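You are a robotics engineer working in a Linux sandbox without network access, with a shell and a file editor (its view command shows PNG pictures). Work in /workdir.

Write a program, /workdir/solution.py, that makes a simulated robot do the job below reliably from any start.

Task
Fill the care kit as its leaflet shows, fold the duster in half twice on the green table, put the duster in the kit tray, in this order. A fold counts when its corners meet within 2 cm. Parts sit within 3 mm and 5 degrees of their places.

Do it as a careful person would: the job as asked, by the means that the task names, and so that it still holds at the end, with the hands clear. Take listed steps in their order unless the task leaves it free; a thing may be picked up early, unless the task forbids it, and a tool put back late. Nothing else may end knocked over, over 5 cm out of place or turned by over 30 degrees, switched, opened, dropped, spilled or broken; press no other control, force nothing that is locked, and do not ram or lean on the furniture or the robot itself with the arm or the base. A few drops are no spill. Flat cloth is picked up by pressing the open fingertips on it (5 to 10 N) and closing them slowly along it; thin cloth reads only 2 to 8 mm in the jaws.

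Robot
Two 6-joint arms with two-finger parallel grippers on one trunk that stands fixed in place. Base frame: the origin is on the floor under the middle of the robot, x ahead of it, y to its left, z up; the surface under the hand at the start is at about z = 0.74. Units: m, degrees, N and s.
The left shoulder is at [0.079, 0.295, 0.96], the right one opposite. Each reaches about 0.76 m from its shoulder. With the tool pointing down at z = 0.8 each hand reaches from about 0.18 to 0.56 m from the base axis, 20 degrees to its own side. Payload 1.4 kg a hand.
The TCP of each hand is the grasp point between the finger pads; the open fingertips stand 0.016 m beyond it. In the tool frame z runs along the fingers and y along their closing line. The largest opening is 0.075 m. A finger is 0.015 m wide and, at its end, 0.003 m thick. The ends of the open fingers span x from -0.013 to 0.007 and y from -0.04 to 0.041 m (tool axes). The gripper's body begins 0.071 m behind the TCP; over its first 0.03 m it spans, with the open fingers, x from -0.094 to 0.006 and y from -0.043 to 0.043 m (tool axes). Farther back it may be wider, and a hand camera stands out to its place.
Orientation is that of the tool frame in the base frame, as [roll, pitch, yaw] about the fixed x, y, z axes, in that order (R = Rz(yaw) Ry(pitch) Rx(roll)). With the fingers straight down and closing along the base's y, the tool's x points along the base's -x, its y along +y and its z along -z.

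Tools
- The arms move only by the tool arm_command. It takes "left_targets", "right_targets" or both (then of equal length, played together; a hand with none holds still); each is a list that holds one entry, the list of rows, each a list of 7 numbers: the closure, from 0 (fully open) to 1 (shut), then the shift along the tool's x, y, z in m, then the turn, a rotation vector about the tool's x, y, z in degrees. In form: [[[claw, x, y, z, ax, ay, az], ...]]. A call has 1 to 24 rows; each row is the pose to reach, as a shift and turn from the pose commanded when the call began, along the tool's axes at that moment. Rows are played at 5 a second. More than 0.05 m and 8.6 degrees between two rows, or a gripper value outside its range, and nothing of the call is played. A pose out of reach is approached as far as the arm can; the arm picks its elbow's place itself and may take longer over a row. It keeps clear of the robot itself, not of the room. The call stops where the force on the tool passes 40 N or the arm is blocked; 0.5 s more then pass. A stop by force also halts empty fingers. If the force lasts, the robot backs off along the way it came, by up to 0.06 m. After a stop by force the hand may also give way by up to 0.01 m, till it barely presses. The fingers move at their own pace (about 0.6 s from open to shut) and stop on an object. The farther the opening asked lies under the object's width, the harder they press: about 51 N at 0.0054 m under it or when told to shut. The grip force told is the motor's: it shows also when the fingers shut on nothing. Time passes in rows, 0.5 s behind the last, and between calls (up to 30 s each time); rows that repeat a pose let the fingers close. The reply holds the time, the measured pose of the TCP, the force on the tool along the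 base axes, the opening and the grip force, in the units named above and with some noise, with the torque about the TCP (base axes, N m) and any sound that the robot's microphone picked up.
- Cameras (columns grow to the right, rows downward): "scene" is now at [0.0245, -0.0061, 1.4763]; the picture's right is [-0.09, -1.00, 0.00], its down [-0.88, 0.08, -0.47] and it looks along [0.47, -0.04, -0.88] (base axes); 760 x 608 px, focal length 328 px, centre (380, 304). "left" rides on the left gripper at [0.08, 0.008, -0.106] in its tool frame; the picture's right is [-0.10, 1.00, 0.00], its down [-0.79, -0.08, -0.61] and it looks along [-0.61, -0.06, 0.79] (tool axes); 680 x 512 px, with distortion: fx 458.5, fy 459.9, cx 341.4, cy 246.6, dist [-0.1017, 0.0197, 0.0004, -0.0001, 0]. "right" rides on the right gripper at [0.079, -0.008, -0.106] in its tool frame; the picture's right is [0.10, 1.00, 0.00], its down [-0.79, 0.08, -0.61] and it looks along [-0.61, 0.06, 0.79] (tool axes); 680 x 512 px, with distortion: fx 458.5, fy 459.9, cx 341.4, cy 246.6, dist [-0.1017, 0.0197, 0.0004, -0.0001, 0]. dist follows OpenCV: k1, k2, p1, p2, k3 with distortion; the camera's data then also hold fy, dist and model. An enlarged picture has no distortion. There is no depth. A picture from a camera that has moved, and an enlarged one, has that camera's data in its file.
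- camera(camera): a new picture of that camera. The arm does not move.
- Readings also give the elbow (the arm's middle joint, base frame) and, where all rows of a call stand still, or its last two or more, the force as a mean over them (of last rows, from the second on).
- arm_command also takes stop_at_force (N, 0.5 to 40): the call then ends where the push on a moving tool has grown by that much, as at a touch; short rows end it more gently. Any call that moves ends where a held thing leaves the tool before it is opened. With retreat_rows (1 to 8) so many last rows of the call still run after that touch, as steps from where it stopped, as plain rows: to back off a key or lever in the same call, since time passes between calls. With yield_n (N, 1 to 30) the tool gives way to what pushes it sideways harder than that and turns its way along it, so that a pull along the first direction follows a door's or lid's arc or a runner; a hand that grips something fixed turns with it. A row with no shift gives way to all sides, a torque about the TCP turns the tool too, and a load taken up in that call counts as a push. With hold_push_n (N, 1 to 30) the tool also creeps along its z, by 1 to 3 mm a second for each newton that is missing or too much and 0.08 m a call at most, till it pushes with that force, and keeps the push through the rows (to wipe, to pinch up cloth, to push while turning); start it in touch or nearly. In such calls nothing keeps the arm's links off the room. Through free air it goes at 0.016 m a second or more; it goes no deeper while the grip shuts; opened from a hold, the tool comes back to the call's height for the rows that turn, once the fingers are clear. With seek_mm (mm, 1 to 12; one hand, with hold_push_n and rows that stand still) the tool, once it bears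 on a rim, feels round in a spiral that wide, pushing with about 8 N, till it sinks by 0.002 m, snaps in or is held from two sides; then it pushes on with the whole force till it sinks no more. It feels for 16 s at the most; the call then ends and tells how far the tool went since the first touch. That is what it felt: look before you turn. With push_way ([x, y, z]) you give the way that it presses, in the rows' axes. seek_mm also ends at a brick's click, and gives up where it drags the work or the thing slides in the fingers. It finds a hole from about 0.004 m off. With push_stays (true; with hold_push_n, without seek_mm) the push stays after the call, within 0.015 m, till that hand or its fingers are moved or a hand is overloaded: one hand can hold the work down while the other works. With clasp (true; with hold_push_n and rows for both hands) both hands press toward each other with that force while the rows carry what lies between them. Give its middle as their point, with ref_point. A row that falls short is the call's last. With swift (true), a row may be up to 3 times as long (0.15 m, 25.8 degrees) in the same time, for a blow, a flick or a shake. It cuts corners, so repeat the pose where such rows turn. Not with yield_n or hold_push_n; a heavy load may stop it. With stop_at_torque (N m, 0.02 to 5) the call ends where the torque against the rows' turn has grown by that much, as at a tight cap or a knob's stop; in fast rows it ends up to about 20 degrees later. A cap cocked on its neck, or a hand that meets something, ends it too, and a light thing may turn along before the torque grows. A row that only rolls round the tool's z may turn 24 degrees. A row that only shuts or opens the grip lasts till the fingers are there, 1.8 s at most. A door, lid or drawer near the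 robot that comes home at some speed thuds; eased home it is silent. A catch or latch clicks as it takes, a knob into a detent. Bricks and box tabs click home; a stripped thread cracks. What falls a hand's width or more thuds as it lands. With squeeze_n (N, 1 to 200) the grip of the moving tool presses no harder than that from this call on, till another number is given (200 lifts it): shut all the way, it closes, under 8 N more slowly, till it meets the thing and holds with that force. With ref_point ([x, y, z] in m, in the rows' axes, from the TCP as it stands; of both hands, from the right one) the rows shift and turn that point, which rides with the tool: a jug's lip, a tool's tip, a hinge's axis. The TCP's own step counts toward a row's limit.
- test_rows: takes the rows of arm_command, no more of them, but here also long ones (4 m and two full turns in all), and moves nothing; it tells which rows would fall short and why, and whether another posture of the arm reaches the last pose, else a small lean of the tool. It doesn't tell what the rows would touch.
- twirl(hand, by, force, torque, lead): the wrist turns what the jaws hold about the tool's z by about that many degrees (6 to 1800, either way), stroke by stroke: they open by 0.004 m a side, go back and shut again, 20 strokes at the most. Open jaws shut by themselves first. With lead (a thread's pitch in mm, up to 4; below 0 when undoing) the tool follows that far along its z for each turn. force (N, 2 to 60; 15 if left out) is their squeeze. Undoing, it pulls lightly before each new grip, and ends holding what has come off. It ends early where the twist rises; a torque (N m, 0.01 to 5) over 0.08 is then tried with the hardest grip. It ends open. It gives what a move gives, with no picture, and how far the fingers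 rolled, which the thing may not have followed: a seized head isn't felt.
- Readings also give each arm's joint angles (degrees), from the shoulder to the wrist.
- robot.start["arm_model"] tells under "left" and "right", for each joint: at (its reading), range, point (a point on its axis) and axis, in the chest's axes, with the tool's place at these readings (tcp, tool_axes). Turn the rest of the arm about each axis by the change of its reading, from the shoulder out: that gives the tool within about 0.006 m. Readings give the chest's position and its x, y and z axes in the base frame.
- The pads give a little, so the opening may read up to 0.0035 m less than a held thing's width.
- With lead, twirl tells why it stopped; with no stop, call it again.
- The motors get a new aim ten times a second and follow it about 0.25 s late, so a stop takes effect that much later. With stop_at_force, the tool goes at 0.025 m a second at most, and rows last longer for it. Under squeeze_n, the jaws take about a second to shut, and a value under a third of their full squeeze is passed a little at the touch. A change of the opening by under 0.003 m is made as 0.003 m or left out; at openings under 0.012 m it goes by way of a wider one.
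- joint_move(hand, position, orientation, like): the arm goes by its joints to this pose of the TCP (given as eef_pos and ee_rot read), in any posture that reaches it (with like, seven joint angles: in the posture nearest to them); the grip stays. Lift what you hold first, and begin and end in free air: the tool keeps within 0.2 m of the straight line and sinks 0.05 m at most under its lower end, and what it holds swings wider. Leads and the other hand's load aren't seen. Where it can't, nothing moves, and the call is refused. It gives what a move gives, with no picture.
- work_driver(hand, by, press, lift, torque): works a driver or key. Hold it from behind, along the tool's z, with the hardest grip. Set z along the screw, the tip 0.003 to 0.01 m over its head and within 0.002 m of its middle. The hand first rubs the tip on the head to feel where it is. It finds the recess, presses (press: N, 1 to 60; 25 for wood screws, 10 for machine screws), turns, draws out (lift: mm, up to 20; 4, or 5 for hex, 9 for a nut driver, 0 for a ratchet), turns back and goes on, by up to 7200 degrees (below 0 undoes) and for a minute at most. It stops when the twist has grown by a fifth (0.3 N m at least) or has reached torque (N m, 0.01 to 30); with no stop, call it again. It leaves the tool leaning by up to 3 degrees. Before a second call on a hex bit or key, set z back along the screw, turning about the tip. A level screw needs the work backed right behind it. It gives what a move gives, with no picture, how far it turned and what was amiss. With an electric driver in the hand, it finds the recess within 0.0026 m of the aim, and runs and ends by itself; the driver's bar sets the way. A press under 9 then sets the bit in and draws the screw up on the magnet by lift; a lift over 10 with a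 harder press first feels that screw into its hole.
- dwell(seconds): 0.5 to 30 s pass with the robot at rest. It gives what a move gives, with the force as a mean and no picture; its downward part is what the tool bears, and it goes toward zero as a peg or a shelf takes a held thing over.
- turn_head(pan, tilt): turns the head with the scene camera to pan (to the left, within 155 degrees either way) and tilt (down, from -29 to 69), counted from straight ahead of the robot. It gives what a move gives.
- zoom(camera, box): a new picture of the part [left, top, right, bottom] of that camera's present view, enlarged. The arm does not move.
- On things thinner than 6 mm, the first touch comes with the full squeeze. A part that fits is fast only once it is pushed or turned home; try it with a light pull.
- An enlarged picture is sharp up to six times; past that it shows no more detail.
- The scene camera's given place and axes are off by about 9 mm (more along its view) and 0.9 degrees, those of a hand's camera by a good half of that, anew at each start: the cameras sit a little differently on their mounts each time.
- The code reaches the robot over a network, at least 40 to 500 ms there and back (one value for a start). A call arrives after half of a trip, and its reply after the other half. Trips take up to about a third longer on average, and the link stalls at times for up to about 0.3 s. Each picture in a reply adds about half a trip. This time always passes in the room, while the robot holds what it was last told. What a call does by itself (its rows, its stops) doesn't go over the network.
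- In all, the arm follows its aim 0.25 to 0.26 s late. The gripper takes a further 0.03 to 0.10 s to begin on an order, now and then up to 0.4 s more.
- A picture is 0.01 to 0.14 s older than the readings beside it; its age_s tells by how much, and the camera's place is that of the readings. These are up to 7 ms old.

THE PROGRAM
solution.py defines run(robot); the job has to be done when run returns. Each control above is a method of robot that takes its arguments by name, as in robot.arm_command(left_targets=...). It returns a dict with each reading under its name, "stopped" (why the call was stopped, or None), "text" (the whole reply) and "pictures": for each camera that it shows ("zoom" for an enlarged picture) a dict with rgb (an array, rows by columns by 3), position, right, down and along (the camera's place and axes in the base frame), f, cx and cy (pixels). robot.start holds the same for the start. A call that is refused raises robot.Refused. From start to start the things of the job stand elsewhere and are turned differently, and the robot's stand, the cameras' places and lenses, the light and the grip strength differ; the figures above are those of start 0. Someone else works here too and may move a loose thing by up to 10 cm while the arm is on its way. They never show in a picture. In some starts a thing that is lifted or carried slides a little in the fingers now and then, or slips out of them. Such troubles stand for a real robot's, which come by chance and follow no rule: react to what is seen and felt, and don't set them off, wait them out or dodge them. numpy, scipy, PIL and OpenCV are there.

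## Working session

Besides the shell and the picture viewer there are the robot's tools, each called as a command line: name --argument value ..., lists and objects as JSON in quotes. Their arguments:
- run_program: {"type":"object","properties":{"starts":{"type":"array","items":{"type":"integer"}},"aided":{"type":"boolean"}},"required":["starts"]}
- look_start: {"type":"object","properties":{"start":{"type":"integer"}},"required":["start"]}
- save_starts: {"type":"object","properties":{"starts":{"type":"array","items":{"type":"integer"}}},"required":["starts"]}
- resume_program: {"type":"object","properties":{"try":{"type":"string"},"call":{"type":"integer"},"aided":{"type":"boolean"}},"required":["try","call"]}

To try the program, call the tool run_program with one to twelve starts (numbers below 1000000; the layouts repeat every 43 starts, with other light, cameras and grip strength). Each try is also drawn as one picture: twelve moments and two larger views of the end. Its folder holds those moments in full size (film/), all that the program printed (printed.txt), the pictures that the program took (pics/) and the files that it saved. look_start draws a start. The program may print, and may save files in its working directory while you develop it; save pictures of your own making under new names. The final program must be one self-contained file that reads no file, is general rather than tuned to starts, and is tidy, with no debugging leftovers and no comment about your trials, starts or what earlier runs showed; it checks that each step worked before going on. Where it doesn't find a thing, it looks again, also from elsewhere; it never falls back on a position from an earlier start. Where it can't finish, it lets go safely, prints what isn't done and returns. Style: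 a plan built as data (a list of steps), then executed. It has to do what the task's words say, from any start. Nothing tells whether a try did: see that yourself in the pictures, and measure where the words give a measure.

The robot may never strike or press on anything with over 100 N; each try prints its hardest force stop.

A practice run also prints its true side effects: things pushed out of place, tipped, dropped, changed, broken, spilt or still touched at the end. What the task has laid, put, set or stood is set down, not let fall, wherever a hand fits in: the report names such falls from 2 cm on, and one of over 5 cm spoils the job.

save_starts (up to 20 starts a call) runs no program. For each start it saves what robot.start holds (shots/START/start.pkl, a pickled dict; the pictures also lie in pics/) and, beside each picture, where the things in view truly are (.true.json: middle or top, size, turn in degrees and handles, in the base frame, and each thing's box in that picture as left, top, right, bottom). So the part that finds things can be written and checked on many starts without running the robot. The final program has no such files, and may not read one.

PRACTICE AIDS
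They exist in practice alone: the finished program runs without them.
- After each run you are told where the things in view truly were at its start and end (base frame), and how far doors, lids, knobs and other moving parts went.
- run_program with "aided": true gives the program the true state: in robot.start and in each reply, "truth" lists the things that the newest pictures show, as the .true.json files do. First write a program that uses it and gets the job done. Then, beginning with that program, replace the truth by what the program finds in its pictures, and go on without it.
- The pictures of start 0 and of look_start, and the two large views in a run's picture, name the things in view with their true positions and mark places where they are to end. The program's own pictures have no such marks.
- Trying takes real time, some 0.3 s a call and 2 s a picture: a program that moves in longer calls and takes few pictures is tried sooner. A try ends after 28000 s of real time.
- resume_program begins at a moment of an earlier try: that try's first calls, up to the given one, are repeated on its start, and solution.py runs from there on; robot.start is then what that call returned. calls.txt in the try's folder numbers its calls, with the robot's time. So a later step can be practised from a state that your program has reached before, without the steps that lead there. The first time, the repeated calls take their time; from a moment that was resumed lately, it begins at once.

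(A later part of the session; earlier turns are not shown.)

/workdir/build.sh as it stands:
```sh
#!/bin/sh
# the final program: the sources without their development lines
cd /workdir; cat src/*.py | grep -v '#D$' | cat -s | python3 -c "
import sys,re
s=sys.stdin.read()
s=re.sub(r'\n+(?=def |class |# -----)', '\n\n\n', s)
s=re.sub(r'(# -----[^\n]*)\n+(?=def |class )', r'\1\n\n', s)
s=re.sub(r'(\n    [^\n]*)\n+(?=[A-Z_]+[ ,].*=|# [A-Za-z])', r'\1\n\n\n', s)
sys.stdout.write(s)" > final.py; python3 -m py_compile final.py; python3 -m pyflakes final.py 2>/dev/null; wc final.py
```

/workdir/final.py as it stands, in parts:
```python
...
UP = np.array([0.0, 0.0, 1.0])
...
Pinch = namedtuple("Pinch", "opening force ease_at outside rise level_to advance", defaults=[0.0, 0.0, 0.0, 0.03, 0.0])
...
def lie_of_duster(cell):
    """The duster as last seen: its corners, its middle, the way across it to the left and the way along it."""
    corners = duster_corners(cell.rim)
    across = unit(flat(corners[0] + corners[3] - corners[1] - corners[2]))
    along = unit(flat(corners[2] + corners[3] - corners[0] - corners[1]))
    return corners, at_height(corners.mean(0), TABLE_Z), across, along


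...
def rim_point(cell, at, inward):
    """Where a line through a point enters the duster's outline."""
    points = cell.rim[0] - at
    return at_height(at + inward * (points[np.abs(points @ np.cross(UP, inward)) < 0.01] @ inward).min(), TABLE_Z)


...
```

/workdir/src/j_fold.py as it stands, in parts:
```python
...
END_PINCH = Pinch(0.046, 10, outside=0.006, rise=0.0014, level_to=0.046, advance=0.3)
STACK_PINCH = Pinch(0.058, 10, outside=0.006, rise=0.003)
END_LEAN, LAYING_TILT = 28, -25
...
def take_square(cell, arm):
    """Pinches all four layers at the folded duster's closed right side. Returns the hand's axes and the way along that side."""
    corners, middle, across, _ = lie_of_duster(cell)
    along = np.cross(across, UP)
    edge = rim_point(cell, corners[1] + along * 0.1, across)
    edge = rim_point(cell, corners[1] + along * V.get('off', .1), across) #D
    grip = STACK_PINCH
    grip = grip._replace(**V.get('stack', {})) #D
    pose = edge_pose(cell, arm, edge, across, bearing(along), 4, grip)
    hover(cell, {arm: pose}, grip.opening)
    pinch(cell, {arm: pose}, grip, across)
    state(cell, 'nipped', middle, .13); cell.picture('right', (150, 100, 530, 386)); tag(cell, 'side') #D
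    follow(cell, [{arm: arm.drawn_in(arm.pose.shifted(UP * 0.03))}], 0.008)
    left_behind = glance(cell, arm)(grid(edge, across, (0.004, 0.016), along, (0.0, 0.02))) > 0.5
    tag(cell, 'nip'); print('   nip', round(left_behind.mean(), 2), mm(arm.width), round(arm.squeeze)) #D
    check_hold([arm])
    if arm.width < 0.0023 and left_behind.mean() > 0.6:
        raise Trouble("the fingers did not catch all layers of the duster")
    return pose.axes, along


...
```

```bash
cd /workdir && python3 - <<'E'
import re
p='src/j_fold.py'
s=open(p).read()
s=s.replace("STACK_PINCH = Pinch(0.058, 10, outside=0.006, rise=0.003)","STACK_PINCH = Pinch(0.058, 10, outside=0.006, rise=0.004, advance=0.3)")
s=s.replace("""    corners, middle, across, _ = lie_of_duster(cell)
    along = np.cross(across, UP)
    edge = rim_point(cell, corners[1] + along * 0.1, across)
""","""    corners, _, across, _ = lie_of_duster(cell)
    middle = corners.mean(0) #D
    along = np.cross(across, UP)
    edge = rim_point(cell, corners[1] + along * 0.1, across)
""")
open(p,'w').write(s)
E
./build.sh; sed -n 1,520p final.py
```

```text
 1844 10918 89785 final.py
"""Fill the care kit as its leaflet shows, fold the duster twice and lay it in the kit tray."""
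import re
from collections import namedtuple
from contextlib import suppress
from functools import partial
from types import SimpleNamespace

import cv2
import numpy as np
from scipy import ndimage, stats
from scipy.spatial.transform import Rotation


# ---------------------------------------------------------------- geometry

UP = np.array([0.0, 0.0, 1.0])
TABLE_Z = 0.74


def unit(v):
    v = np.asarray(v, float)
    return v / np.maximum(np.linalg.norm(v, axis=-1, keepdims=True), 1e-12)


def norm(v):
    return np.linalg.norm(v, axis=-1)


def at_height(p, z):
    return np.array([p[0], p[1], z])


def flat(v):
    return at_height(v, 0.0)


def bearing(v):
    return np.degrees(np.arctan2(v[1], v[0]))


def turned(rotvec):
    return cv2.Rodrigues(np.asarray(rotvec, float))[0]


def about_z(degrees):
    return turned(UP * np.radians(degrees))


def rotvec_of(matrix):
    return Rotation.from_matrix(matrix).as_rotvec()


def segment(a, b, n):
    """Points along a straight edge, with their tangents."""
    a, b = np.asarray(a, float), np.asarray(b, float)
    return a + (b - a) * (np.arange(n)[:, None] + 0.5) / n, np.tile(unit(b - a), (n, 1))


def arc(centre, radius, n, start=0.0, end=2 * np.pi, axes=np.eye(3)):
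    """Points along a circular edge, with their tangents."""
    a = (start + (np.arange(n) + 0.5) / n * (end - start))[:, None]
    return (centre + radius * (np.cos(a) * axes[0] + np.sin(a) * axes[1]),
            np.cos(a) * axes[1] - np.sin(a) * axes[0])


def joined(edges):
    return np.vstack([e[0] for e in edges]), np.vstack([e[1] for e in edges])


def slopes(function, x, steps):
    """How a function changes along each of the steps, as columns."""
    value = function(x)
    return np.stack([(function(x + step * 1e-3) - value) / 1e-3 for step in steps], 1)


def solve(residuals, x, mean, spread, scale, rounds=4):
    """Robust Gauss-Newton fit of x under a Gaussian prior, given as deviations or as a covariance.

    Returns x and its covariance.
    """
    root = np.diag(spread) if np.ndim(spread) == 1 else np.linalg.cholesky(spread)
    x, firmness = np.array(x, float), np.eye(len(x))
    for _ in range(rounds):
        r = residuals(x)
        if not len(r):
            break
        jacobian = slopes(residuals, x, root.T)
        weighted = jacobian.T / (scale ** 2 + r ** 2)
        firmness = weighted @ jacobian + np.eye(len(x))
        x -= root @ np.linalg.solve(firmness, weighted @ r + np.linalg.solve(root, x - mean))
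    return x, root @ np.linalg.solve(firmness, root.T)


class Pose(namedtuple("Pose", "at axes")):
    """A place and an attitude; the columns of `axes` are the frame's x, y and z."""

    def shifted(self, by):
        return Pose(self.at + by, self.axes)

    def raised_to(self, z):
        return Pose(at_height(self.at, max(z, self.at[2])), self.axes)

    def outward(self, points):
        return self.at + np.asarray(points) @ self.axes.T

    def inward(self, points):
        return (np.asarray(points) - self.at) @ self.axes

    def own(self, other):
        """Another pose, told in this one's frame."""
        return Pose(self.inward(other.at), self.axes.T @ other.axes)

    def carrying(self, other):
        """A pose that is told in this one's frame, in the base frame."""
        return Pose(self.outward(other.at), self.axes @ other.axes)

    def turned_about(self, point, turn):
        return Pose(point + turn @ (self.at - point), turn @ self.axes)

    def toward(self, other, share):
        return Pose(self.at + (other.at - self.at) * share,
                    self.axes @ turned(rotvec_of(self.axes.T @ other.axes) * share))

    def gap(self, other):
        """The shift and the rotation vector that lead to the other pose, in this one's axes."""
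        return np.r_[self.inward(other.at), rotvec_of(self.axes.T @ other.axes)]


def attitude(heading, lean):
    """The tool pointing down, its tip leaning toward the heading, its closing line level."""
    return about_z(heading) @ turned([0.0, np.radians(180 - lean), 0.0])


def placing(tool_point, at, axes):
    """The pose that brings a point of the tool to a place."""
    return Pose(at - axes @ tool_point, axes)


# ---------------------------------------------------------------- pictures

class View:
    """A picture and its camera. The columns of `axes` are right, down and along.

    `tones` holds log brightness and the log ratios of red and of blue to green, less the colour cast.
    """

    def __init__(self, picture, cast=None):
        cast = (0.0, 0.0) if cast is None else cast
        self.rgb = np.asarray(picture["rgb"], np.float32)
        self.eye = np.array(picture["position"], float)
        self.axes = Rotation.from_matrix(np.array([picture[k] for k in ("right", "down", "along")]).T).as_matrix()
        self.focal = np.array([picture["f"], picture.get("fy", picture["f"])])
        self.centre = np.array([picture["cx"], picture["cy"]]) - 0.5
        self.lens = np.array(picture.get("dist", (0.0, 0.0)), float)[:2]
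        self.size = np.array(self.rgb.shape[1::-1])
        self.smooth = cv2.GaussianBlur(self.rgb, (0, 0), 0.9)
        red, green, blue = np.log(cv2.GaussianBlur(self.rgb, (0, 0), 1.2) + 8).transpose(2, 0, 1)
        self.tones = np.dstack([green, red - green - cast[0], blue - green - cast[1]]).astype(np.float32)

    def placed(self, eye, axes):
        view = object.__new__(View)
        view.__dict__.update(self.__dict__, eye=eye, axes=axes)
        return view

    def nudged(self, x):
        """The same picture, its camera shifted and turned along its own axes."""
        return self.placed(self.eye + self.axes @ x[:3], self.axes @ turned(x[3:6]))

    def bend(self, n):
        r2 = np.minimum((n * n).sum(-1, keepdims=True), 2.0)
        return 1 + self.lens[0] * r2 + self.lens[1] * r2 * r2

    def project(self, points):
        v = (np.asarray(points) - self.eye) @ self.axes
        n = v[..., :2] / np.maximum(v[..., 2:], 1e-3)
        return n * self.bend(n) * self.focal + self.centre

    def ray(self, pixels):
        n = seen = (np.asarray(pixels, float) - self.centre) / self.focal
        for _ in range(6):
            n = seen / self.bend(n)
        return np.concatenate([n, np.ones_like(n[..., :1])], -1) @ self.axes.T

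    def on_plane(self, pixels, z):
        ray = self.ray(pixels)
        return self.eye + ray * (z - self.eye[2]) / np.minimum(ray[..., 2:], -1e-3)

    def shows(self, pixels, margin=2):
        return ((pixels >= margin) & (pixels < self.size - 1 - margin)).all(-1)

    def pixels_per_mm(self, point):
        return self.focal[0] * 1e-3 / ((point - self.eye) @ self.axes[:, 2])

    def normals(self, points, tangents):
        """Where edge points appear, and the direction across the edge there."""
        pixels = self.project(points)
        along = unit(self.project(points + tangents * 1e-4) - pixels)
        return pixels, np.stack([-along[:, 1], along[:, 0]], 1)


def sample(image, pixels):
    """The image's values at a two-dimensional array of pixels."""
    pixels = np.clip(pixels, -1, 4000).astype(np.float32)
    parts = [cv2.remap(image, pixels[i:i + 30000], None, cv2.INTER_LINEAR, borderMode=cv2.BORDER_REPLICATE)
             for i in range(0, len(pixels), 30000)]
    return np.concatenate(parts).reshape(*pixels.shape[:2], -1)


def largest_patch(mask):
    count, labels, sizes, _ = cv2.connectedComponentsWithStats(mask.astype(np.uint8))
    return labels == 1 + sizes[1:, cv2.CC_STAT_AREA].argmax() if count > 1 else np.zeros(mask.shape, bool)


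def border(mask):
    """The pixels round a mask's largest patch, in order."""
    contours = cv2.findContours(mask.astype(np.uint8), cv2.RETR_EXTERNAL, cv2.CHAIN_APPROX_NONE)[0]
    return max(contours, key=cv2.contourArea)[:, 0].astype(float) if contours else np.zeros((0, 2))

Edges = namedtuple("Edges", "index pixels normals")


def find_edges(view, points, tangents, reach, image=None, free=None):
    """For each point of a model edge, the strongest edge in the picture within `reach` pixels across it."""
    image = view.smooth if image is None else image
    pixels, normals = view.normals(points, tangents)
    offsets = np.arange(-reach - 0.5, reach + 0.6, 0.5)
    profile = sample(image, pixels[:, None] + normals[:, None] * offsets[:, None])
    slope = norm(profile[:, 2:] - profile[:, :-2])
    peak = np.clip(slope.argmax(1), 1, slope.shape[1] - 2)
    before, top, after = (slope[np.arange(len(peak)), peak + k] for k in (-1, 0, 1))
    offset = offsets[peak + 1] + 0.25 * (before - after) / np.minimum(before - 2 * top + after, -1e-6)
    good = (top >= before) & (top >= after) & (top > 1.5) & view.shows(pixels, reach + 1)
    if free is not None:
        good &= sample(free, pixels[:, None])[:, 0, 0] > 0.5
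    return Edges(np.flatnonzero(good), (pixels + normals * offset[:, None])[good], normals[good])


def misfit(view, points, edges):
    """How many pixels the model's points lie off the edges found for them."""
    return ((view.project(points[edges.index]) - edges.pixels) * edges.normals).sum(1)


def edge_worth(view, image, pixels, normals, step, free=None):
    """Near 1 where the image has an edge across the normal, else near 0 or below."""
    along = normals[..., ::-1] * (1, -1)
    across, along = (norm(sample(image, pixels + way * step) - sample(image, pixels - way * step)) for way in (normals, along))
    worth = (across - along) / (across + along + 12) * view.shows(pixels)
    return worth if free is None else worth * sample(free, pixels)[..., 0]


def best_shift(view, points, tangents, reach, image, free=None):
    """The shift in pixels that lays a model's edges best on the picture's."""
    pixels, normals = view.normals(points, tangents)
    step = max(1.5, reach / 25)
    steps = np.arange(-reach, reach + 0.1, step)
    shifts = np.stack(np.meshgrid(steps, steps), -1).reshape(-1, 1, 2)
    worth = edge_worth(view, cv2.GaussianBlur(image, (0, 0), step / 1.5), pixels + shifts, normals, step, free)
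    return shifts[worth.sum(1).argmax(), 0]


def masked(view, free, points, margin):
    """The mask without the pixels that a convex thing covers."""
    hull, free = cv2.convexHull(np.round(np.clip(view.project(points), -9000, 9000)).astype(np.int32)), free.copy()
    cv2.fillConvexPoly(free, hull, 0.0)
    cv2.polylines(free, [hull], True, 0.0, 1 + int(2 * margin))
    return free


def fit_model(view, model, x, spread, reaches, free=None):
    """Lays the edges that `model` gives for x on the picture. Returns x and the share of the visible ones that match."""
    mean = np.array(x, float)
    for reach in reaches:
        found = find_edges(view, *model(x), reach, free=free)
        x = solve(lambda x: misfit(view, model(x)[0], found), x, mean, spread, reach / 3)[0]
    points = model(x)[0]
    pixels = view.project(points)
    visible = view.shows(pixels, 4) * (1 if free is None else sample(free, pixels[:, None])[:, 0, 0])
    near = max(1.2, 0.6 * view.pixels_per_mm(points.mean(0)))
    return x, (np.abs(misfit(view, points, found)) < near).sum() / max(visible.sum(), 0.35 * len(points))


# ---------------------------------------------------------------- table and duster

TABLE_SIZE = np.array([0.616, 0.897])
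TABLE_TONE = np.array([-0.12, -0.12])
DUSTER_SIDE = 0.323
DUSTER_Z = TABLE_Z + 0.001


def colour_cast(view):
    """The camera's colour cast, judged by the green table top, or None if too little of that shows."""
    pixels = np.stack(np.meshgrid(*(np.arange(0, n, 4) for n in view.size)), -1)
    level, red, blue = view.tones[::4, ::4].transpose(2, 0, 1)
    spot = view.on_plane(pixels, TABLE_Z)
    table = ((np.abs(spot[..., 0] - 0.53) < 0.3) & (np.abs(spot[..., 1]) < 0.55) & (level > 4.2)
             & (np.abs(red + blue + 0.26) < 0.09) & (np.abs(red - blue - 0.03) < 0.25))
    if table.sum() < 300:
        return None
    return np.array([np.median(red[table]), np.median(blue[table])]) - TABLE_TONE


def greenness(view):
    """About 1 on the green table, lit or in shadow, and 0 on everything else."""
    red, blue = view.tones[..., 1], view.tones[..., 2]
    return np.clip((-red - blue - 0.09) / 0.1, 0, 1) * np.clip((0.22 - red + blue) / 0.1, 0, 1)


def yellowness(view):
    """About 1 on the yellow duster and 0 on the table, the tray and the robot."""
    red, blue = view.tones[..., 1], view.tones[..., 2]
    return np.clip((-blue - 0.27) / 0.14, 0, 1) * np.clip((-red - blue - 0.27) / 0.1, 0, 1)


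def table_corners(place):
    signs = np.array([[-1, 1], [-1, -1], [1, -1], [1, 1]])
    corners = np.c_[signs * TABLE_SIZE / 2, np.zeros(4)] @ about_z(np.degrees(place[2])).T
    return corners + (place[0], place[1], TABLE_Z)


def table_edges(place, near_side=True):
    c = table_corners(place)
    return joined([segment(c[i], c[(i + 1) % 4], 80) for i in range(0 if near_side else 1, 4)])


def find_rectangle(view, mask, size, z, turns):
    """Middle and turn of the level rectangle that a mask of the picture fills best, roughly, or None."""
    cell, best = 0.005, (0.25, None)
    inner, outer = (np.round((size + grown) / cell / 2).astype(int) * 2 for grown in (0.0, 0.06))
    band = np.pad(np.pad(np.zeros(inner - 12), 6, constant_values=1), 6, constant_values=-1).astype(np.float32)
    grid = np.stack(np.meshgrid(np.arange(-0.1, 1.3, cell), np.arange(-0.9, 0.9, cell), [z], indexing="ij"), -1)[:, :, 0]
    for turn in range(-turns, turns + 1, 2):
        spots = grid @ about_z(turn).T
        score = cv2.matchTemplate(sample(mask, view.project(spots))[..., 0], band, cv2.TM_CCORR) / (band > 0).sum()
        if score.max() > best[0]:
            row, column = np.array(np.unravel_index(score.argmax(), score.shape)) + outer // 2
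            best = score.max(), np.r_[spots[row, column, :2], np.radians(turn)]
    return best[1]


def fit_table(wide, close, place):
    """Lays the table's rim on its pictures. Returns the table's place and the scene camera's mounting error.

    The robot's stand may hide the near side, so that side counts only at the end, and only where it agrees.
    """
    mean = np.r_[np.zeros(6), place]
    sigma = np.r_[0.005, 0.005, 0.009, [0.009] * 3, 0.1, 0.1, 0.1]
    x, green = mean, {id(view): greenness(view) for view in [wide] + close}
    for views, reach, near_side in (([wide], 9, False), ([wide], 4, False), (close, 6, False), (close, 3, False),
                                    (close, 5, True), (close, 3, True)):
        points, tangents = table_edges(x[6:], near_side)
        seen = []
        for view in views:
            edges = find_edges(view.nudged(x), points, tangents, reach, green[id(view)] * 100)
            sides = edges.pixels[:, None] + edges.normals[:, None] * np.array([-7, -4, 4, 7])[:, None]
            across = sample(green[id(view)], sides)[..., 0] if len(sides) else np.zeros((0, 4))
            clean = (across[:, :2].min(1) > 0.7) & (across[:, 2:].max(1) < 0.4)
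            seen.append((view, Edges(*(part[clean] for part in edges))))

        def residuals(x):
            points = table_edges(x[6:], near_side)[0]
            return np.concatenate([misfit(view.nudged(x), points, edges) for view, edges in seen])

        x = solve(residuals, x, mean, sigma, reach / 3)[0]
    return x[6:], x[:6], int((np.abs(residuals(x)) < 1).sum())


def duster_rim(view, z=DUSTER_Z):
    """The duster's outline on the table, anticlockwise with a point every 4 mm, or None."""
    mask = cv2.morphologyEx((yellowness(view) > 0.5).astype(np.uint8), cv2.MORPH_OPEN, np.ones((3, 3)))
    pixels = border(mask)
    if len(pixels) < 100:
        return None
    points = ndimage.gaussian_filter1d(view.on_plane(pixels, z), 2, axis=0, mode="wrap")
    way = np.r_[0, np.cumsum(norm(np.diff(points, axis=0)))]
    points = np.stack([np.interp(np.arange(0, way[-1], 0.004), way, c) for c in points.T], 1)
    tangents = unit(np.roll(points, -1, 0) - np.roll(points, 1, 0))
    edges = find_edges(view, points, tangents, 3)
    points[edges.index] = view.on_plane(edges.pixels, z)
    return points, tangents


def duster_corners(rim):
    """The four corners on an outline: near left, near right, far right, far left."""
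    points = rim[0]
    turn = (cv2.minAreaRect((points[:, :2] * 1000).astype(np.float32))[2] + 45) % 90 - 45
    corners = []
    for way in (135, 225, 315, 45):
        tip = (points @ about_z(turn + way)[:, 0]).argmax()
        sides = [points[(tip + sign * np.arange(2, 7)) % len(points), :2] for sign in (-1, 1)]
        normals = np.array([np.linalg.svd(side - side.mean(0))[2][1] for side in sides])
        offsets = [normal @ (side.mean(0) - points[tip, :2]) for normal, side in zip(normals, sides)]
        step = np.linalg.lstsq(normals, offsets, rcond=0.3)[0]
        corners.append(points[tip] + np.r_[step, 0.0] * (norm(step) < 0.006))
    return np.array(corners)


def fingertip_pixels(view, expected):
    """Where the two dark fingertips end in a picture that has the duster behind them, or None."""
    level, tips = view.smooth.max(2), []
    for column, row in expected.astype(int):
        left, top = max(column - 110, 0), max(row - 110, 0)
        window = level[top:row + 130, left:column + 110]
        dark, light = np.percentile(window, 3), np.median(window[:40])
        rows, columns = np.nonzero(largest_patch(window < (2 * dark + light) / 3))
        if light < 1.7 * dark or len(rows) < 500 or rows.min() < 5:
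            return None
        tips.append([left + columns[rows <= rows.min() + 4].mean(), top + rows.min() - 1.0])
    return np.array(tips)


def contrast(view):
    """The picture as colour more than brightness, so that shadows count for little."""
    return view.tones * np.float32([25, 150, 150])


def fit_edges(view, prior, edges, free):
    """The nudge that lays known edges on a picture and its covariance, or None if too few of them match."""
    colours, x = contrast(view), np.zeros(6)
    wander = view.focal[0] * np.sqrt(np.trace(prior[3:, 3:]) + np.trace(prior[:3, :3]) / 0.3 ** 2)
    x[3:5] = best_shift(view, *edges, np.clip(3 * wander, 30, 90), colours, free)[::-1] * (1, -1) / view.focal
    for reach in [r for r in (20, 13) if r < 2 * wander] + [9, 6, 4, 3]:
        found = find_edges(view.nudged(x), *edges, reach, colours if reach > 4 else None, free)
        x, spread = solve(lambda x: misfit(view.nudged(x), edges[0], found), x, np.zeros(6), prior, reach / 3)
    matching = (np.abs(misfit(view.nudged(x), edges[0], found)) < 1.4).sum()
    if matching < max(18, (0.6 if matching > 40 else 0.75) * len(found.index)):
        return None
    return x, np.linalg.inv((np.linalg.inv(spread) + 7 * np.linalg.inv(prior)) / 8)


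# ---------------------------------------------------------------- the tray and the parts

TRAY_SIZE = np.array([0.316, 0.236])
TRAY_FLOOR, BLOCK_TOP, WALL_TOP = 0.745, 0.757, 0.766
BLOCK_FRONT, HOLES_X, WALL, HOLE_DEPTH = 0.07, 0.114, 0.006, BLOCK_TOP - TRAY_FLOOR

# drums: radius, bottom and top of the cylinders that make a part; rings: radius and height of the lines round it;
# hole: its y in the tray and its radius; tips: heights for the fingertips; redness: log red to green of its top.
Part = namedtuple("Part", "name drums rings hole tips redness")
TIN = Part("polish tin", ((0.0272, 0.0, 0.0205), (0.028, 0.0205, 0.03)), ((0.0274, 0.003), (0.0274, 0.0212)),
           (0.0812, 0.0292), (0.014,), (-9, 9))


BOTTLE = Part("oil bottle", ((0.0167, 0.0, 0.05), (0.011, 0.0636, 0.078)), ((0.017, 0.0016), (0.0172, 0.0144), (0.017, 0.0443)),
              (0.0217, 0.0188), (0.032, 0.024), (-9, 0.25))


BRUSH = Part("buffing brush", ((0.0198, 0.0, 0.02), (0.0182, 0.0216, 0.0384)), ((0.0196, 0.0011), (0.0173, 0.0225)),
             (-0.0299, 0.0217), (0.012,), (-9, 0.3))


DARK_STICK = Part("dark filler stick", ((0.0093, 0.0, 0.0502),), ((0.009, 0.0003), (0.0093, 0.016), (0.0091, 0.0281)),
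                  (-0.0696, 0.0112), (0.028, 0.037), (0.28, 9))


LIGHT_STICK = Part("light filler stick", ((0.0095, 0.0, 0.0502),), ((0.0095, 0.0007), (0.0097, 0.0162), (0.0098, 0.0283)),
                   (-0.0994, 0.0112), (0.028, 0.037), (-0.15, 0.28))


PARTS = TIN, BOTTLE, BRUSH, DARK_STICK, LIGHT_STICK
UPRIGHT, ON_ITS_SIDE = np.eye(3), turned([0.0, np.pi / 2, 0.0])


def standing(at):
    return Pose(np.asarray(at, float), UPRIGHT)


def stands(pose):
    return pose.axes[2, 2] > 0.7


def level_pose(place):
    return Pose(at_height(place, 0.0), about_z(np.degrees(place[2])))


def hole_floor(tray, part):
    return level_pose(tray).outward([HOLES_X, part.hole[0], TRAY_FLOOR])


def tray_edges(tray):
    """The edges of the tray that show from above: the block's top with its holes, and the walls' tops."""
    x, y = TRAY_SIZE / 2
    edges = [arc(np.array([HOLES_X, part.hole[0], BLOCK_TOP]), part.hole[1], 14 + int(part.hole[1] * 1000)) for part in PARTS]
    edges += [segment((front, -y + WALL, BLOCK_TOP), (front, y - WALL, BLOCK_TOP), 30) for front in (x, BLOCK_FRONT)]
    edges += [segment((-x + WALL, -y + WALL, WALL_TOP), (-x + WALL, y - WALL, WALL_TOP), 20)]
    for side in (-1, 1):
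        edges += [segment((BLOCK_FRONT + 0.01, side * y, BLOCK_TOP), (x, side * y, BLOCK_TOP), 12),
                  segment((-x + WALL, side * (y - WALL), WALL_TOP), (BLOCK_FRONT, side * (y - WALL), WALL_TOP), 20)]
    points, tangents = joined(edges)
    return level_pose(tray).outward(points), tangents @ level_pose(tray).axes.T


def fit_tray(view, tray, free):
    """The tray's place, fitted from a rough one, or None if it is not there."""
    points, tangents = tray_edges(tray)
    middle = points.mean(0)
    shift = best_shift(view, points, tangents, 25 * view.pixels_per_mm(middle), view.smooth, free)
    tray = tray + flat(view.on_plane(view.project(middle) + shift, middle[2]) - middle)
    tray, share = fit_model(view, tray_edges, tray, [0.02, 0.02, 0.1], (9, 6, 4, 3, 2), free)
    return tray if share > 0.6 else None


def part_points(part, pose):
    return pose.outward(np.vstack([arc(UP * z, radius, 16)[0] for radius, low, high in part.drums
                                   for z in np.linspace(low, high, 4)]))


def sunk(part):
    """What shows of a part that sits in its hole."""
    return part._replace(drums=tuple((radius, max(low, HOLE_DEPTH), high) for radius, low, high in part.drums),
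                         rings=tuple(ring for ring in part.rings if ring[1] > HOLE_DEPTH))


def outline(part, pose, eye):
    """The edges of a part as an eye sees them: its sides, the near half of its rings, and its top."""
    local = pose.inward(eye)
    toward = np.arctan2(local[1], local[0])
    half = np.arccos(min(part.drums[0][0] / max(norm(local[:2]), 1e-6), 0.9))
    edges = [arc(UP * z, radius, 7 + int(radius * 500), toward - 0.85 * half, toward + 0.85 * half) for radius, z in part.rings]
    for radius, low, high in part.drums:
        for angle in (toward - half, toward + half):
```

```bash
cd /workdir && sed -n 520,1000p final.py
```

```text
        for angle in (toward - half, toward + half):
            side = radius * np.array([np.cos(angle), np.sin(angle), 0.0])
            edges.append(segment(side + UP * low, side + UP * high, 2 + int((high - low) * 300)))
    span = np.pi if local[2] > high else half
    points, tangents = joined(edges + [arc(UP * high, radius, 12 + int(radius * 800), toward - span, toward + span)])
    return pose.outward(points), tangents @ pose.axes.T


def find_part(view, part, spots, free, attitudes=(UPRIGHT,), least=0.3):
    """The pose of a part that has one of the attitudes and its foot on or near one of the spots, or None."""
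    green, best = greenness(view), (least, None)
    for axes in attitudes:
        tops = view.project(spots + axes[:, 2] * (part.drums[-1][2] - 0.003))[:, None]
        redness = sample(view.tones, tops)[:, 0, 1]
        likely = spots[view.shows(tops[:, 0], -15) & (sample(green, tops)[:, 0, 0] < 0.8)
                       & (redness > part.redness[0]) & (redness < part.redness[1])]
        tiles = np.unique(likely // (0.05, 0.05, 0.003), axis=0, return_inverse=True)[1].ravel()
        for tile in set(tiles):
            group = likely[tiles == tile]
            middle = group.mean(0)
            points, tangents = outline(part, Pose(middle, axes), view.eye)
            step = max(1.5, 1.3 * view.pixels_per_mm(middle))
            pixels, normals = view.project(points + (group - middle)[:, None]), view.normals(points, tangents)[1]
            worth = edge_worth(view, view.smooth, pixels, normals, step, free).mean(1)
            if worth.max() > best[0]:
                best = worth.max(), Pose(group[worth.argmax()], axes)
    if best[1] is None:
        return None

    def moved(x):
        return best[1].turned_about(best[1].outward(UP * 0.025), turned(UP * x[2])).shifted(flat(x))

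    x, share = fit_model(view, lambda x: outline(part, moved(x), view.eye), np.zeros(3), [0.01, 0.01, 0.1],
                         (2 + 2 * view.pixels_per_mm(best[1].at), 3, 2), free)
    return moved(x) if share > (0.5 if len(attitudes) == 1 else 0.57) else None


def spots_round(middle, half_x, half_y, pitch=0.002):
    return middle + np.stack(np.meshgrid(np.arange(-half_x, half_x, pitch), np.arange(-half_y, half_y, pitch), [0.0]), -1).reshape(-1, 3)


def leaflet_end(view, table):
    """How far to the left the leaflet stands."""
    spots = at_height(table, TABLE_Z) + np.c_[np.full(150, 0.14), np.linspace(-0.15, 0.3, 150), np.zeros(150)]
    green = sample(greenness(view), view.project(spots)[:, None])[:, 0, 0] > 0.5
    return spots[(ndimage.minimum_filter1d(green, 3)).argmax() if green.any() else -1, 1]


def gap_to_drum(points, radius, top):
    aside, above = norm(points[:, :2]) - radius, points[:, 2] - top
    return np.where((aside > 0) & (above > 0), np.hypot(aside, above), np.maximum(aside, above))


def gap_to_box(points, low, high):
    outside = np.maximum(np.asarray(low) - points, points - high)
    return norm(np.maximum(outside, 0)) + np.minimum(outside.max(1), 0)


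# ---------------------------------------------------------------- the arms

WIDEST = 0.075
WRIST, CAMERA = np.array([-0.044, 0.0, -0.1663]), np.array([0.088, 0.0, -0.117])
STAND_FRONT, STAND_TOP = 0.165, 0.84
UPPER_ARM, FOREARM, WRIST_LINK, SHOULDER_OUT = 0.264, 0.2522, 0.074, 0.02
FINGERTIP = np.array([0.003, 0.0, 0.016])
TIP_CORNERS = np.array([[0.005, -0.0392, 0.016], [0.005, 0.0392, 0.016]])
# A finger's sections from its tip back: z, thickness, and x of its two edges.
FINGER = np.array([[0.016, 0.0035, -0.004, 0.006], [0.011, 0.0045, -0.011, 0.006],
                   [-0.010, 0.0085, -0.030, 0.006], [-0.054, 0.025, -0.074, 0.006], [-0.071, 0.027, -0.094, 0.006]])


# What the readings leave out, and how large each part of it may be.
JOINTS, SAG, BASE_SHIFT, BASE_TURN, LINKS, MOUNT = (slice(a, b) for a, b in
                                                    ((0, 6), (6, 9), (9, 12), (12, 15), (15, 18), (18, 24)))


BIAS_SPREAD = np.r_[0.012, 0.025, 0.025, 0.045, 0.035, 0.035, 0.035, 0.06, 0.1,
                    0.014, 0.01, 0.005, 0.007, 0.014, 0.007, [0.002] * 3, [0.004] * 3, [0.007] * 3]


DRIFT = np.diag(np.r_[BIAS_SPREAD[:MOUNT.start] * 0.025, np.zeros(6)] ** 2)
PLAY = np.diag(np.r_[[0.0006] * 3, [0.002] * 3] ** 2)


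def finger_points(opening, side):
    """Points all over one finger, in the tool frame."""
    z = np.r_[np.arange(0.016, -0.02, -0.004), np.arange(-0.02, -0.072, -0.0085)]
    thick, back, front = (np.interp(-z, -FINGER[:, 0], column) for column in FINGER.T[1:])
    return np.vstack([np.c_[back + (front - back) * a, side * (opening / 2 + thick * b), z]
                      for a in np.linspace(0, 1, 6) for b in (0, 1)])


def box_points(low, high, pitch=0.012):
    return np.stack(np.meshgrid(*(np.linspace(a, b, 2 + int((b - a) / pitch)) for a, b in zip(low, high))), -1).reshape(-1, 3)


HAND = np.vstack([box_points((-0.094, -0.05, -0.101), (0.006, 0.05, -0.071), 0.015),
                  box_points((0.068, -0.028, -0.137), (0.108, 0.028, -0.097), 0.01),
                  box_points((0.0, -0.02, -0.16), (0.07, 0.02, -0.11), 0.02),
                  box_points((-0.075, -0.035, -0.2), (-0.01, 0.035, -0.1), 0.02)])


class Arm:
    """One arm. Its readings are some degrees off, so it learns their bias from what its camera sees."""

    def __init__(self, name, start):
        self.name, self.side = name, 1 if name == "left" else -1
        self.base = np.array([0.06, 0.3 * self.side, 0.96])
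        self.bias, self.doubt = np.zeros(len(BIAS_SPREAD)), np.diag(BIAS_SPREAD ** 2)
        self.opening, self.calibrated = WIDEST, False
        self.update(start)

    def update(self, reply):
        angles = reply[self.name + "_ee_rot"]
        self.reading = Pose(np.array(reply[self.name + "_eef_pos"], float),
                            Rotation.from_euler("xyz", angles, degrees=True).as_matrix())
        self.width, self.squeeze = reply[self.name + "_gripper_width"], reply[self.name + "_grasp_force"]
        self.force = np.array(reply[self.name + "_ft_force"], float)

    def skeleton(self, reading):
        """Shoulder, elbow, the two wrist joints, and the axis that the arm bends about."""
        wrist = reading.outward(WRIST)
        ahead = unit(flat(wrist - self.base))
        across = np.cross(UP, ahead)
        pitch = wrist - WRIST_LINK * unit(reading.axes[:, 2] - across * (reading.axes[:, 2] @ across))
        shoulder = self.base + SHOULDER_OUT * ahead
        span, line = norm(pitch - shoulder), unit(pitch - shoulder)
        along = (span ** 2 + UPPER_ARM ** 2 - FOREARM ** 2) / (2 * span)
        elbow = shoulder + line * along + np.cross(line, across) * np.sqrt(max(UPPER_ARM ** 2 - along ** 2, 0.0))
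        return shoulder, elbow, pitch, wrist, across

    def true(self, reading, bias=None):
        """Where the tool is when it reads so."""
        bias = self.bias if bias is None else bias
        *chain, across = self.skeleton(reading)
        links = unit(np.diff(chain, axis=0))
        axes = UP, across, across, across, np.cross(across, links[2]), reading.axes[:, 2]
        weight = reading.outward([-0.03, 0.0, -0.11])
        turns = bias[JOINTS].copy()
        turns[1:4] += bias[SAG] * ((weight - chain[:3]) @ np.cross(across, UP))
        pose = reading.shifted(bias[LINKS] @ links)
        for point, axis, turn in reversed(list(zip([self.base, *chain, chain[3]], axes, turns))):
            pose = pose.turned_about(point, turned(axis * turn))
        return pose.turned_about(self.base, turned(bias[BASE_TURN])).shifted(bias[BASE_SHIFT])

    def aim(self, pose):
        """What the tool has to read to be at a pose."""
        reading = pose
        for _ in range(3):
            got = self.true(reading)
            reading = Pose(reading.at + pose.at - got.at, pose.axes @ got.axes.T @ reading.axes)
        return reading

    @property
    def pose(self):
        return self.true(self.reading)

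    def leeway(self, pose):
        """How far a pose is inside the arm's limits, a degree of a joint counting as 2 mm. Below 0 it is outside."""
        reading = self.aim(pose)
        shoulder, elbow, pitch, wrist, across = self.skeleton(reading)
        link, forearm, span = unit(wrist - pitch), unit(pitch - elbow), norm(pitch - shoulder)
        bend = np.degrees(np.arctan2(np.cross(forearm, link) @ across, forearm @ link))
        roll = np.degrees(np.arccos(np.clip(reading.axes[:, 0] @ np.cross(across, link), -1, 1)))
        camera = reading.outward(CAMERA)
        return min(UPPER_ARM + FOREARM - span, span - 0.13, norm(flat(wrist - self.base)) - 0.09,
                   0.002 * (88 - abs(bend - 13.8)), 0.002 * (118 - roll), norm(flat(camera - self.base)) - 0.075,
                   max(camera[0] - STAND_FRONT, camera[2] - STAND_TOP) - 0.026)

    def reaches(self, pose, spare=0.01):
        return self.leeway(pose) > spare

    def drawn_in(self, pose):
        """The pose, moved toward the arm's base or away from it as far as its reach requires."""
        inward = unit(flat(self.base - pose.at))
        moved = (pose.shifted(inward * way) for way in sorted(np.arange(-20, 50) * 0.004, key=abs))
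        return next((p for p in moved if self.reaches(p)), pose)

    def heading_to(self, point):
        return bearing(point - self.base)

    def camera(self, view, bias):
        """Where the camera was that took a picture at the present reading."""
        tool = self.true(self.reading, bias)
        axes = tool.axes @ turned(bias[MOUNT][3:]) @ self.reading.axes.T @ view.axes
        return Pose(tool.outward(self.reading.inward(view.eye) + bias[MOUNT][:3]), axes)

    def free_of_hand(self, view):
        """1 where the picture shows the room, 0 where it may show the hand itself."""
        free, pose = np.ones(view.size[::-1], np.float32), self.pose
        shapes = [finger_points(self.width, side) for side in (-1, 1)]
        for shape in shapes + [box_points((-0.09, -0.068, -0.085), (0.008, 0.068, -0.062))]:
            free = masked(view, free, pose.outward(shape), 3 * view.pixels_per_mm(pose.at))
        return free

    def learn_tips(self, view, pixels):
        """Takes in where the corners of the open fingertips appear in a picture."""
        def residuals(bias):
            corners = self.true(self.reading, bias).outward(TIP_CORNERS)
            return (view.placed(*self.camera(view, bias)).project(corners) - pixels).ravel()

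        for scale in (40.0, 8.0):
            bias = solve(residuals, self.bias, self.bias, self.doubt, scale, 8)[0]
        self.bias, self.doubt = solve(residuals, bias, self.bias, self.doubt, 1.5)

    def learn(self, view, fit):
        """Takes in a picture of known things. Returns it in its true place, and the tool's pose by it, or None.

        `fit` gets the picture where it should be and the covariance of that; it returns a nudge and its covariance.
        """
        expected = self.camera(view, self.bias)
        self.doubt = self.doubt + DRIFT
        slope = slopes(lambda bias: expected.gap(self.camera(view, bias)), self.bias, np.eye(len(self.bias)) * 0.01) / 0.01
        prior = slope @ self.doubt @ slope.T + PLAY
        found = fit(view.placed(*expected), prior)
        if found is None or found[0] @ np.linalg.solve(prior, found[0]) > 100:
            return view.placed(*expected), None
        gain = self.doubt @ slope.T @ np.linalg.inv(prior)
        self.bias = self.bias + gain @ found[0]
        self.doubt = self.doubt - gain @ (prior - found[1]) @ gain.T
        seen, expected = view.placed(*expected).nudged(found[0]), self.camera(view, self.bias)
        return seen, Pose(seen.eye, seen.axes).carrying(expected.own(self.pose))


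# ---------------------------------------------------------------- moving and looking

ROWS_A_CALL = 24
TRAVEL_Z = 0.88


def row_count(start, end, step, degrees):
    gap = start.gap(end)
    return int(max(norm(gap[:3]) / step, np.degrees(norm(gap[3:])) / degrees)) + 1


class Trouble(Exception):
    """Something that the job needs has not worked."""


class Body:
    """The robot's controls, in true poses."""

    def __init__(self, robot):
        self.robot = robot
        self.left, self.right = self.arms = Arm("left", robot.start), Arm("right", robot.start)
        self.stopped = None

    def call(self, control, **arguments):
        try:
            reply = getattr(self.robot, control)(**arguments)
        except self.robot.Refused as refusal:
            raise Trouble(f"the robot refused a call: {refusal}") from None
        for arm in self.arms:
            arm.update(reply)
        self.stopped = reply["stopped"]
        return reply["text"]

    def picture(self, camera, box=None):
        if box is None:
            return self.robot.camera(camera=camera)["pictures"][camera]
        return self.robot.zoom(camera=camera, box=[int(v) for v in box])["pictures"]["zoom"]

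    def play(self, rows, limp=False, **options):
        """Plays, for each arm, rows of (reading, opening). Returns whether they ran to their end.

        A limp load may seem to leave the jaws while it shifts in them; then the rows go on.
        """
        while any(rows.values()):
            limits = (0.1, 18) if options.get("swift") else (0.045, 8)
            lead_in = max(row_count(arm.reading, steps[0][0], *limits) for arm, steps in rows.items())
            targets = {}
            for arm, steps in rows.items():
                steps[:1] = [(arm.reading.toward(steps[0][0], (i + 1) / lead_in), steps[0][1]) for i in range(lead_in)]
                gaps = [(arm.reading.gap(reading), opening) for reading, opening in steps[:ROWS_A_CALL]]
                targets[arm.name + "_targets"] = [[[float(1 - opening / WIDEST), *gap[:3].tolist(), *np.degrees(gap[3:]).tolist()]
                                                   for gap, opening in gaps]]
            last = re.search(r"stopped in row (\d+)", self.call("arm_command", **targets, **options))
            played = max(int(last[1]), 1) if last else ROWS_A_CALL
            for arm, steps in rows.items():
                arm.opening = steps[:played][-1][1]
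                del steps[:played]
            if self.stopped and not (limp and "left the tool" in self.stopped):
                return False
        return True

    def rows_through(self, paths, step, degrees=6.5, before=None):
        """Rows that take each arm through its poses in straight lines, the arms in step with each other."""
        rows = before or {arm: [] for arm in paths}
        for poses in zip(*paths.values()):
            legs = {arm: (rows[arm][-1][0] if rows[arm] else arm.reading, arm.aim(pose)) for arm, pose in zip(paths, poses)}
            count = max(row_count(a, b, step, degrees) for a, b in legs.values())
            for arm, (a, b) in legs.items():
                rows[arm] += [(a.toward(b, (i + 1) / count), arm.opening) for i in range(count)]
        return rows

    def move(self, paths, step=0.03, **options):
        return self.play(self.rows_through(paths, step), **options)

    def settle(self, poses, within=0.001, tries=3):
        """Corrects what the soft joints have left of a move. Small turns are let be, as they would unsettle the place."""
        for _ in range(tries):
            off = {}
            for arm, pose in poses.items():
                gap = arm.pose.gap(pose)
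                if norm(gap[3:]) > 0.02:
                    off[arm] = [pose]
                elif norm(gap[:3]) > within:
                    off[arm] = [arm.pose._replace(at=pose.at)]
            if not off or not self.move(off, step=0.01):
                return

    def grip(self, arms, opening, rows=1, **options):
        steps = {arm: [(arm.reading, w) for w in np.linspace(arm.opening, opening, rows + 1)[1:]] for arm in arms}
        return self.play(steps, **options)

    def travel(self, arm, pose, height=TRAVEL_Z):
        """Goes up, over everything on the table, and down to a pose. The wrist never rolls round by its back."""
        start, end = arm.pose.raised_to(height), pose.raised_to(height)
        ring = min(0.25, *(norm(flat(p.at - arm.base)) for p in (start, end)))
        swings = [arm.heading_to(p.at) for p in (start, end)]
        rolls = [(bearing(np.cross(p.axes[:, 1], UP)) - swing + 180) % 360 - 180 for p, swing in zip((start, end), swings)]
        upright = [Pose(p.at, about_z(-swing - roll) @ p.axes) for p, swing, roll in zip((start, end), swings, rolls)]
        path = []
        for share in np.linspace(0, 1, 5):
            at, axes = upright[0].toward(upright[1], share)
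            at = at + unit(flat(at - arm.base)) * max(0.0, ring - norm(flat(at - arm.base)))
            path.append(arm.drawn_in(Pose(at, about_z(arm.heading_to(at) + np.interp(share, (0, 1), rolls)) @ axes)))
        rows = self.rows_through({arm: path[:1] * 2}, 0.04)
        rows = self.rows_through({arm: path[1:] + path[-1:]}, 0.08, 15, rows)
        if not self.play(self.rows_through({arm: [pose]}, 0.03, before=rows), swift=True):
            raise Trouble(f"the {arm.name} arm was stopped on its way: {self.stopped}")

    def park(self, arm):
        """Takes an arm aside, out of the head's view of the table."""
        pose = Pose(arm.base + (0.07, 0.26 * arm.side, 0.02), attitude(75 * arm.side, 0))
        if norm(arm.pose.at - pose.at) > 0.05:
            self.travel(arm, pose)

    def park_both(self):
        for arm in sorted(self.arms, key=lambda arm: arm.pose.at[0]):
            self.park(arm)


def leaning(arm, tool_point, at, turn=0.0, least=0, most=56):
    """The least leaning pose within reach that brings a point of the tool to a place, or None."""
    for lean in range(least, most + 1, 2):
        pose = placing(tool_point, at, attitude(arm.heading_to(at) + turn, lean))
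        if arm.reaches(pose):
            return pose
    return None


# ---------------------------------------------------------------- the workplace

HEAD_TILT = 54
HEAD_WAYS = (0, HEAD_TILT), (0, HEAD_TILT + 8), (10, HEAD_TILT), (-10, HEAD_TILT)
# Where each hand looks at the duster from: ahead and outward of its middle, height, turn and lean.
SIGHTS = ((-0.10, 0.04, 0.97, 0, 0), (-0.03, 0.0, 0.93, 35, 10), (-0.14, 0.10, 0.89, 0, 28), (0.03, 0.10, 0.90, -30, 20),
          (0.08, 0.03, 0.88, 0, 30), (-0.06, -0.10, 0.88, 0, 14), (-0.10, 0.02, 0.88, -35, 4))


class Cell(Body):
    """The robot with what it knows of its table."""

    def __init__(self, robot):
        super().__init__(robot)
        self.head = self.table = self.rim = self.tray = self.leaflet = None
        self.parts, self.seated, self.loads, self.misses = {}, set(), {}, []
        self.mount, self.casts = np.zeros(6), {}

    def from_head(self, at=None, half_width=0.28):
        """A picture from the head, whole or enlarged about a point."""
        box = None
        if at is not None:
            half = np.array([1.0, 0.8]) * half_width * 1000 * self.head.pixels_per_mm(at)
            middle = np.clip(self.head.project(at), half, self.head.size - half)
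            box = np.r_[middle - half, middle + half]
        return View(self.picture("scene", box), self.casts["scene"]).nudged(self.mount)

    def from_hand(self, arm, box=None):
        """A picture from a hand at rest, in the place that its readings give."""
        self.call("dwell", seconds=0.5)
        picture = self.picture(arm.name, box)
        if self.casts.get(arm.name) is None and box is None:
            self.casts[arm.name] = colour_cast(View(picture))
        return View(picture, self.casts.get(arm.name))

    def survey_table(self):
        self.park_both()
        for pan, tilt in HEAD_WAYS:
            self.call("turn_head", pan=pan, tilt=tilt)
            picture = self.picture("scene")
            self.casts["scene"] = colour_cast(View(picture))
            self.head, self.mount = View(picture, self.casts["scene"]), np.zeros(6)
            place = find_rectangle(self.head, greenness(self.head), TABLE_SIZE, TABLE_Z, 20)
            if place is None:
                continue
            close = [self.from_head(at_height(place, TABLE_Z) + (x, y, 0)) for x in (-0.16, 0.16) for y in (0.25, -0.25)]
            table, mount, matching = fit_table(self.head, close, place)
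            if matching > 120:
                self.table, self.mount, self.head = table, mount, self.head.nudged(mount)
                return
        raise Trouble("the green table was not found")

    def looks_round(self):
        """Gives the caller a first look and then further ones, each with the head turned another way."""
        self.park_both()
        yield
        for pan, tilt in HEAD_WAYS[::-1]:
            self.call("turn_head", pan=pan, tilt=tilt)
            self.head = self.from_head()
            yield

    def survey_duster(self):
        for _ in self.looks_round():
            rough = duster_rim(self.from_head())
            rim = rough and duster_rim(self.from_head(rough[0].mean(0), 0.27))
            if rim is not None:
                self.rim = rim
                return
        raise Trouble("the duster was not found")

    def unhidden(self, view, free=None, but=None):
        """The mask without the pixels that known parts cover."""
        free = np.ones(view.size[::-1], np.float32) if free is None else free
        for part, pose in self.parts.items():
            if part is not but and (pose.at - view.eye) @ view.axes[:, 2] > 0.05:
                free = masked(view, free, part_points(part, pose), 2)
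        return free

    def survey_tray(self):
        """Finds the tray, and with it the parts that sit in it. Returns a close picture of it."""
        for _ in self.looks_round():
            wide = self.from_head(at_height(self.table, TABLE_Z), 0.55)
            rough = find_rectangle(wide, (1 - greenness(wide)) * (1 - yellowness(wide)), TRAY_SIZE, BLOCK_TOP, 44)
            if rough is None:
                continue
            view = self.from_head(at_height(rough, BLOCK_TOP) + (0.02, 0, 0), 0.2)
            self.parts = {part: standing(hole_floor(rough, part)) for part in self.seated}
            tray = fit_tray(view, rough, self.unhidden(view))
            if tray is not None:
                self.tray, self.leaflet = tray, leaflet_end(wide, self.table)
                self.parts = {part: standing(hole_floor(tray, part)) for part in self.seated}
                return view
        raise Trouble("the kit tray was not found")

    def sits_in_hole(self, view, part):
        hole = hole_floor(self.tray, part)
        pose = find_part(view, sunk(part), spots_round(hole, 0.014, 0.014, 0.001), self.unhidden(view, but=part), least=0.38)
        return pose is not None and norm(pose.at - hole) < 0.0045

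    def search(self, view, part, free=None, fallen=False):
        """Looks for a part in a picture, on the table and in the tray."""
        spots = spots_round(at_height(self.table, TABLE_Z), *TABLE_SIZE / 2, 0.003 if fallen else 0.002)
        in_tray = level_pose(self.tray).inward(spots)
        on_tray = (np.abs(in_tray[:, :2]) < TRAY_SIZE / 2).all(1)
        spots[on_tray, 2] = np.where(in_tray[on_tray, 0] > BLOCK_FRONT, BLOCK_TOP, TRAY_FLOOR)
        room = (spots[:, 1] > self.leaflet) | (spots[:, 0] < self.table[0] + 0.09)
        for other, pose in self.parts.items():
            room &= norm((spots - pose.at)[:, :2]) > other.drums[0][0] + part.drums[0][0] - 0.004
        attitudes = [about_z(turn) @ ON_ITS_SIDE for turn in range(0, 360, 12)] if fallen else [UPRIGHT]
        pose = find_part(view, part, spots[room] + UP * part.drums[0][0] * fallen, self.unhidden(view, free), attitudes)
        if pose is not None:
            self.parts[part] = pose

    def views_of_table(self):
        """Ever closer pictures of the table, from the head and then from the hands, each with its mask."""
        middle = at_height(self.table, TABLE_Z)
        for x, y, half_width in ((-0.05, 0.22, 0.37), (-0.12, -0.2, 0.28), (-0.14, 0.2, 0.3), (0.1, 0.28, 0.26)):
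            yield self.from_head(middle + (x, y, 0), half_width), None
        for arm, x, y in ((self.left, -0.2, 0.3), (self.left, 0.0, 0.3), (self.left, -0.2, 0.05), (self.right, -0.2, -0.2)):
            self.travel(arm, arm.drawn_in(Pose(middle + (x - 0.08, y, 0.23), attitude(0, 0))))
            view = self.sight(arm)[0]
            free = arm.free_of_hand(view)
            self.park(arm)
            yield view, free

    def survey_kit(self, wanted):
        """Finds tray, duster and parts anew; for a wanted part that doesn't show, looks again from elsewhere."""
        if self.sits_in_hole(self.survey_tray(), wanted):
            self.seated.add(wanted)
```

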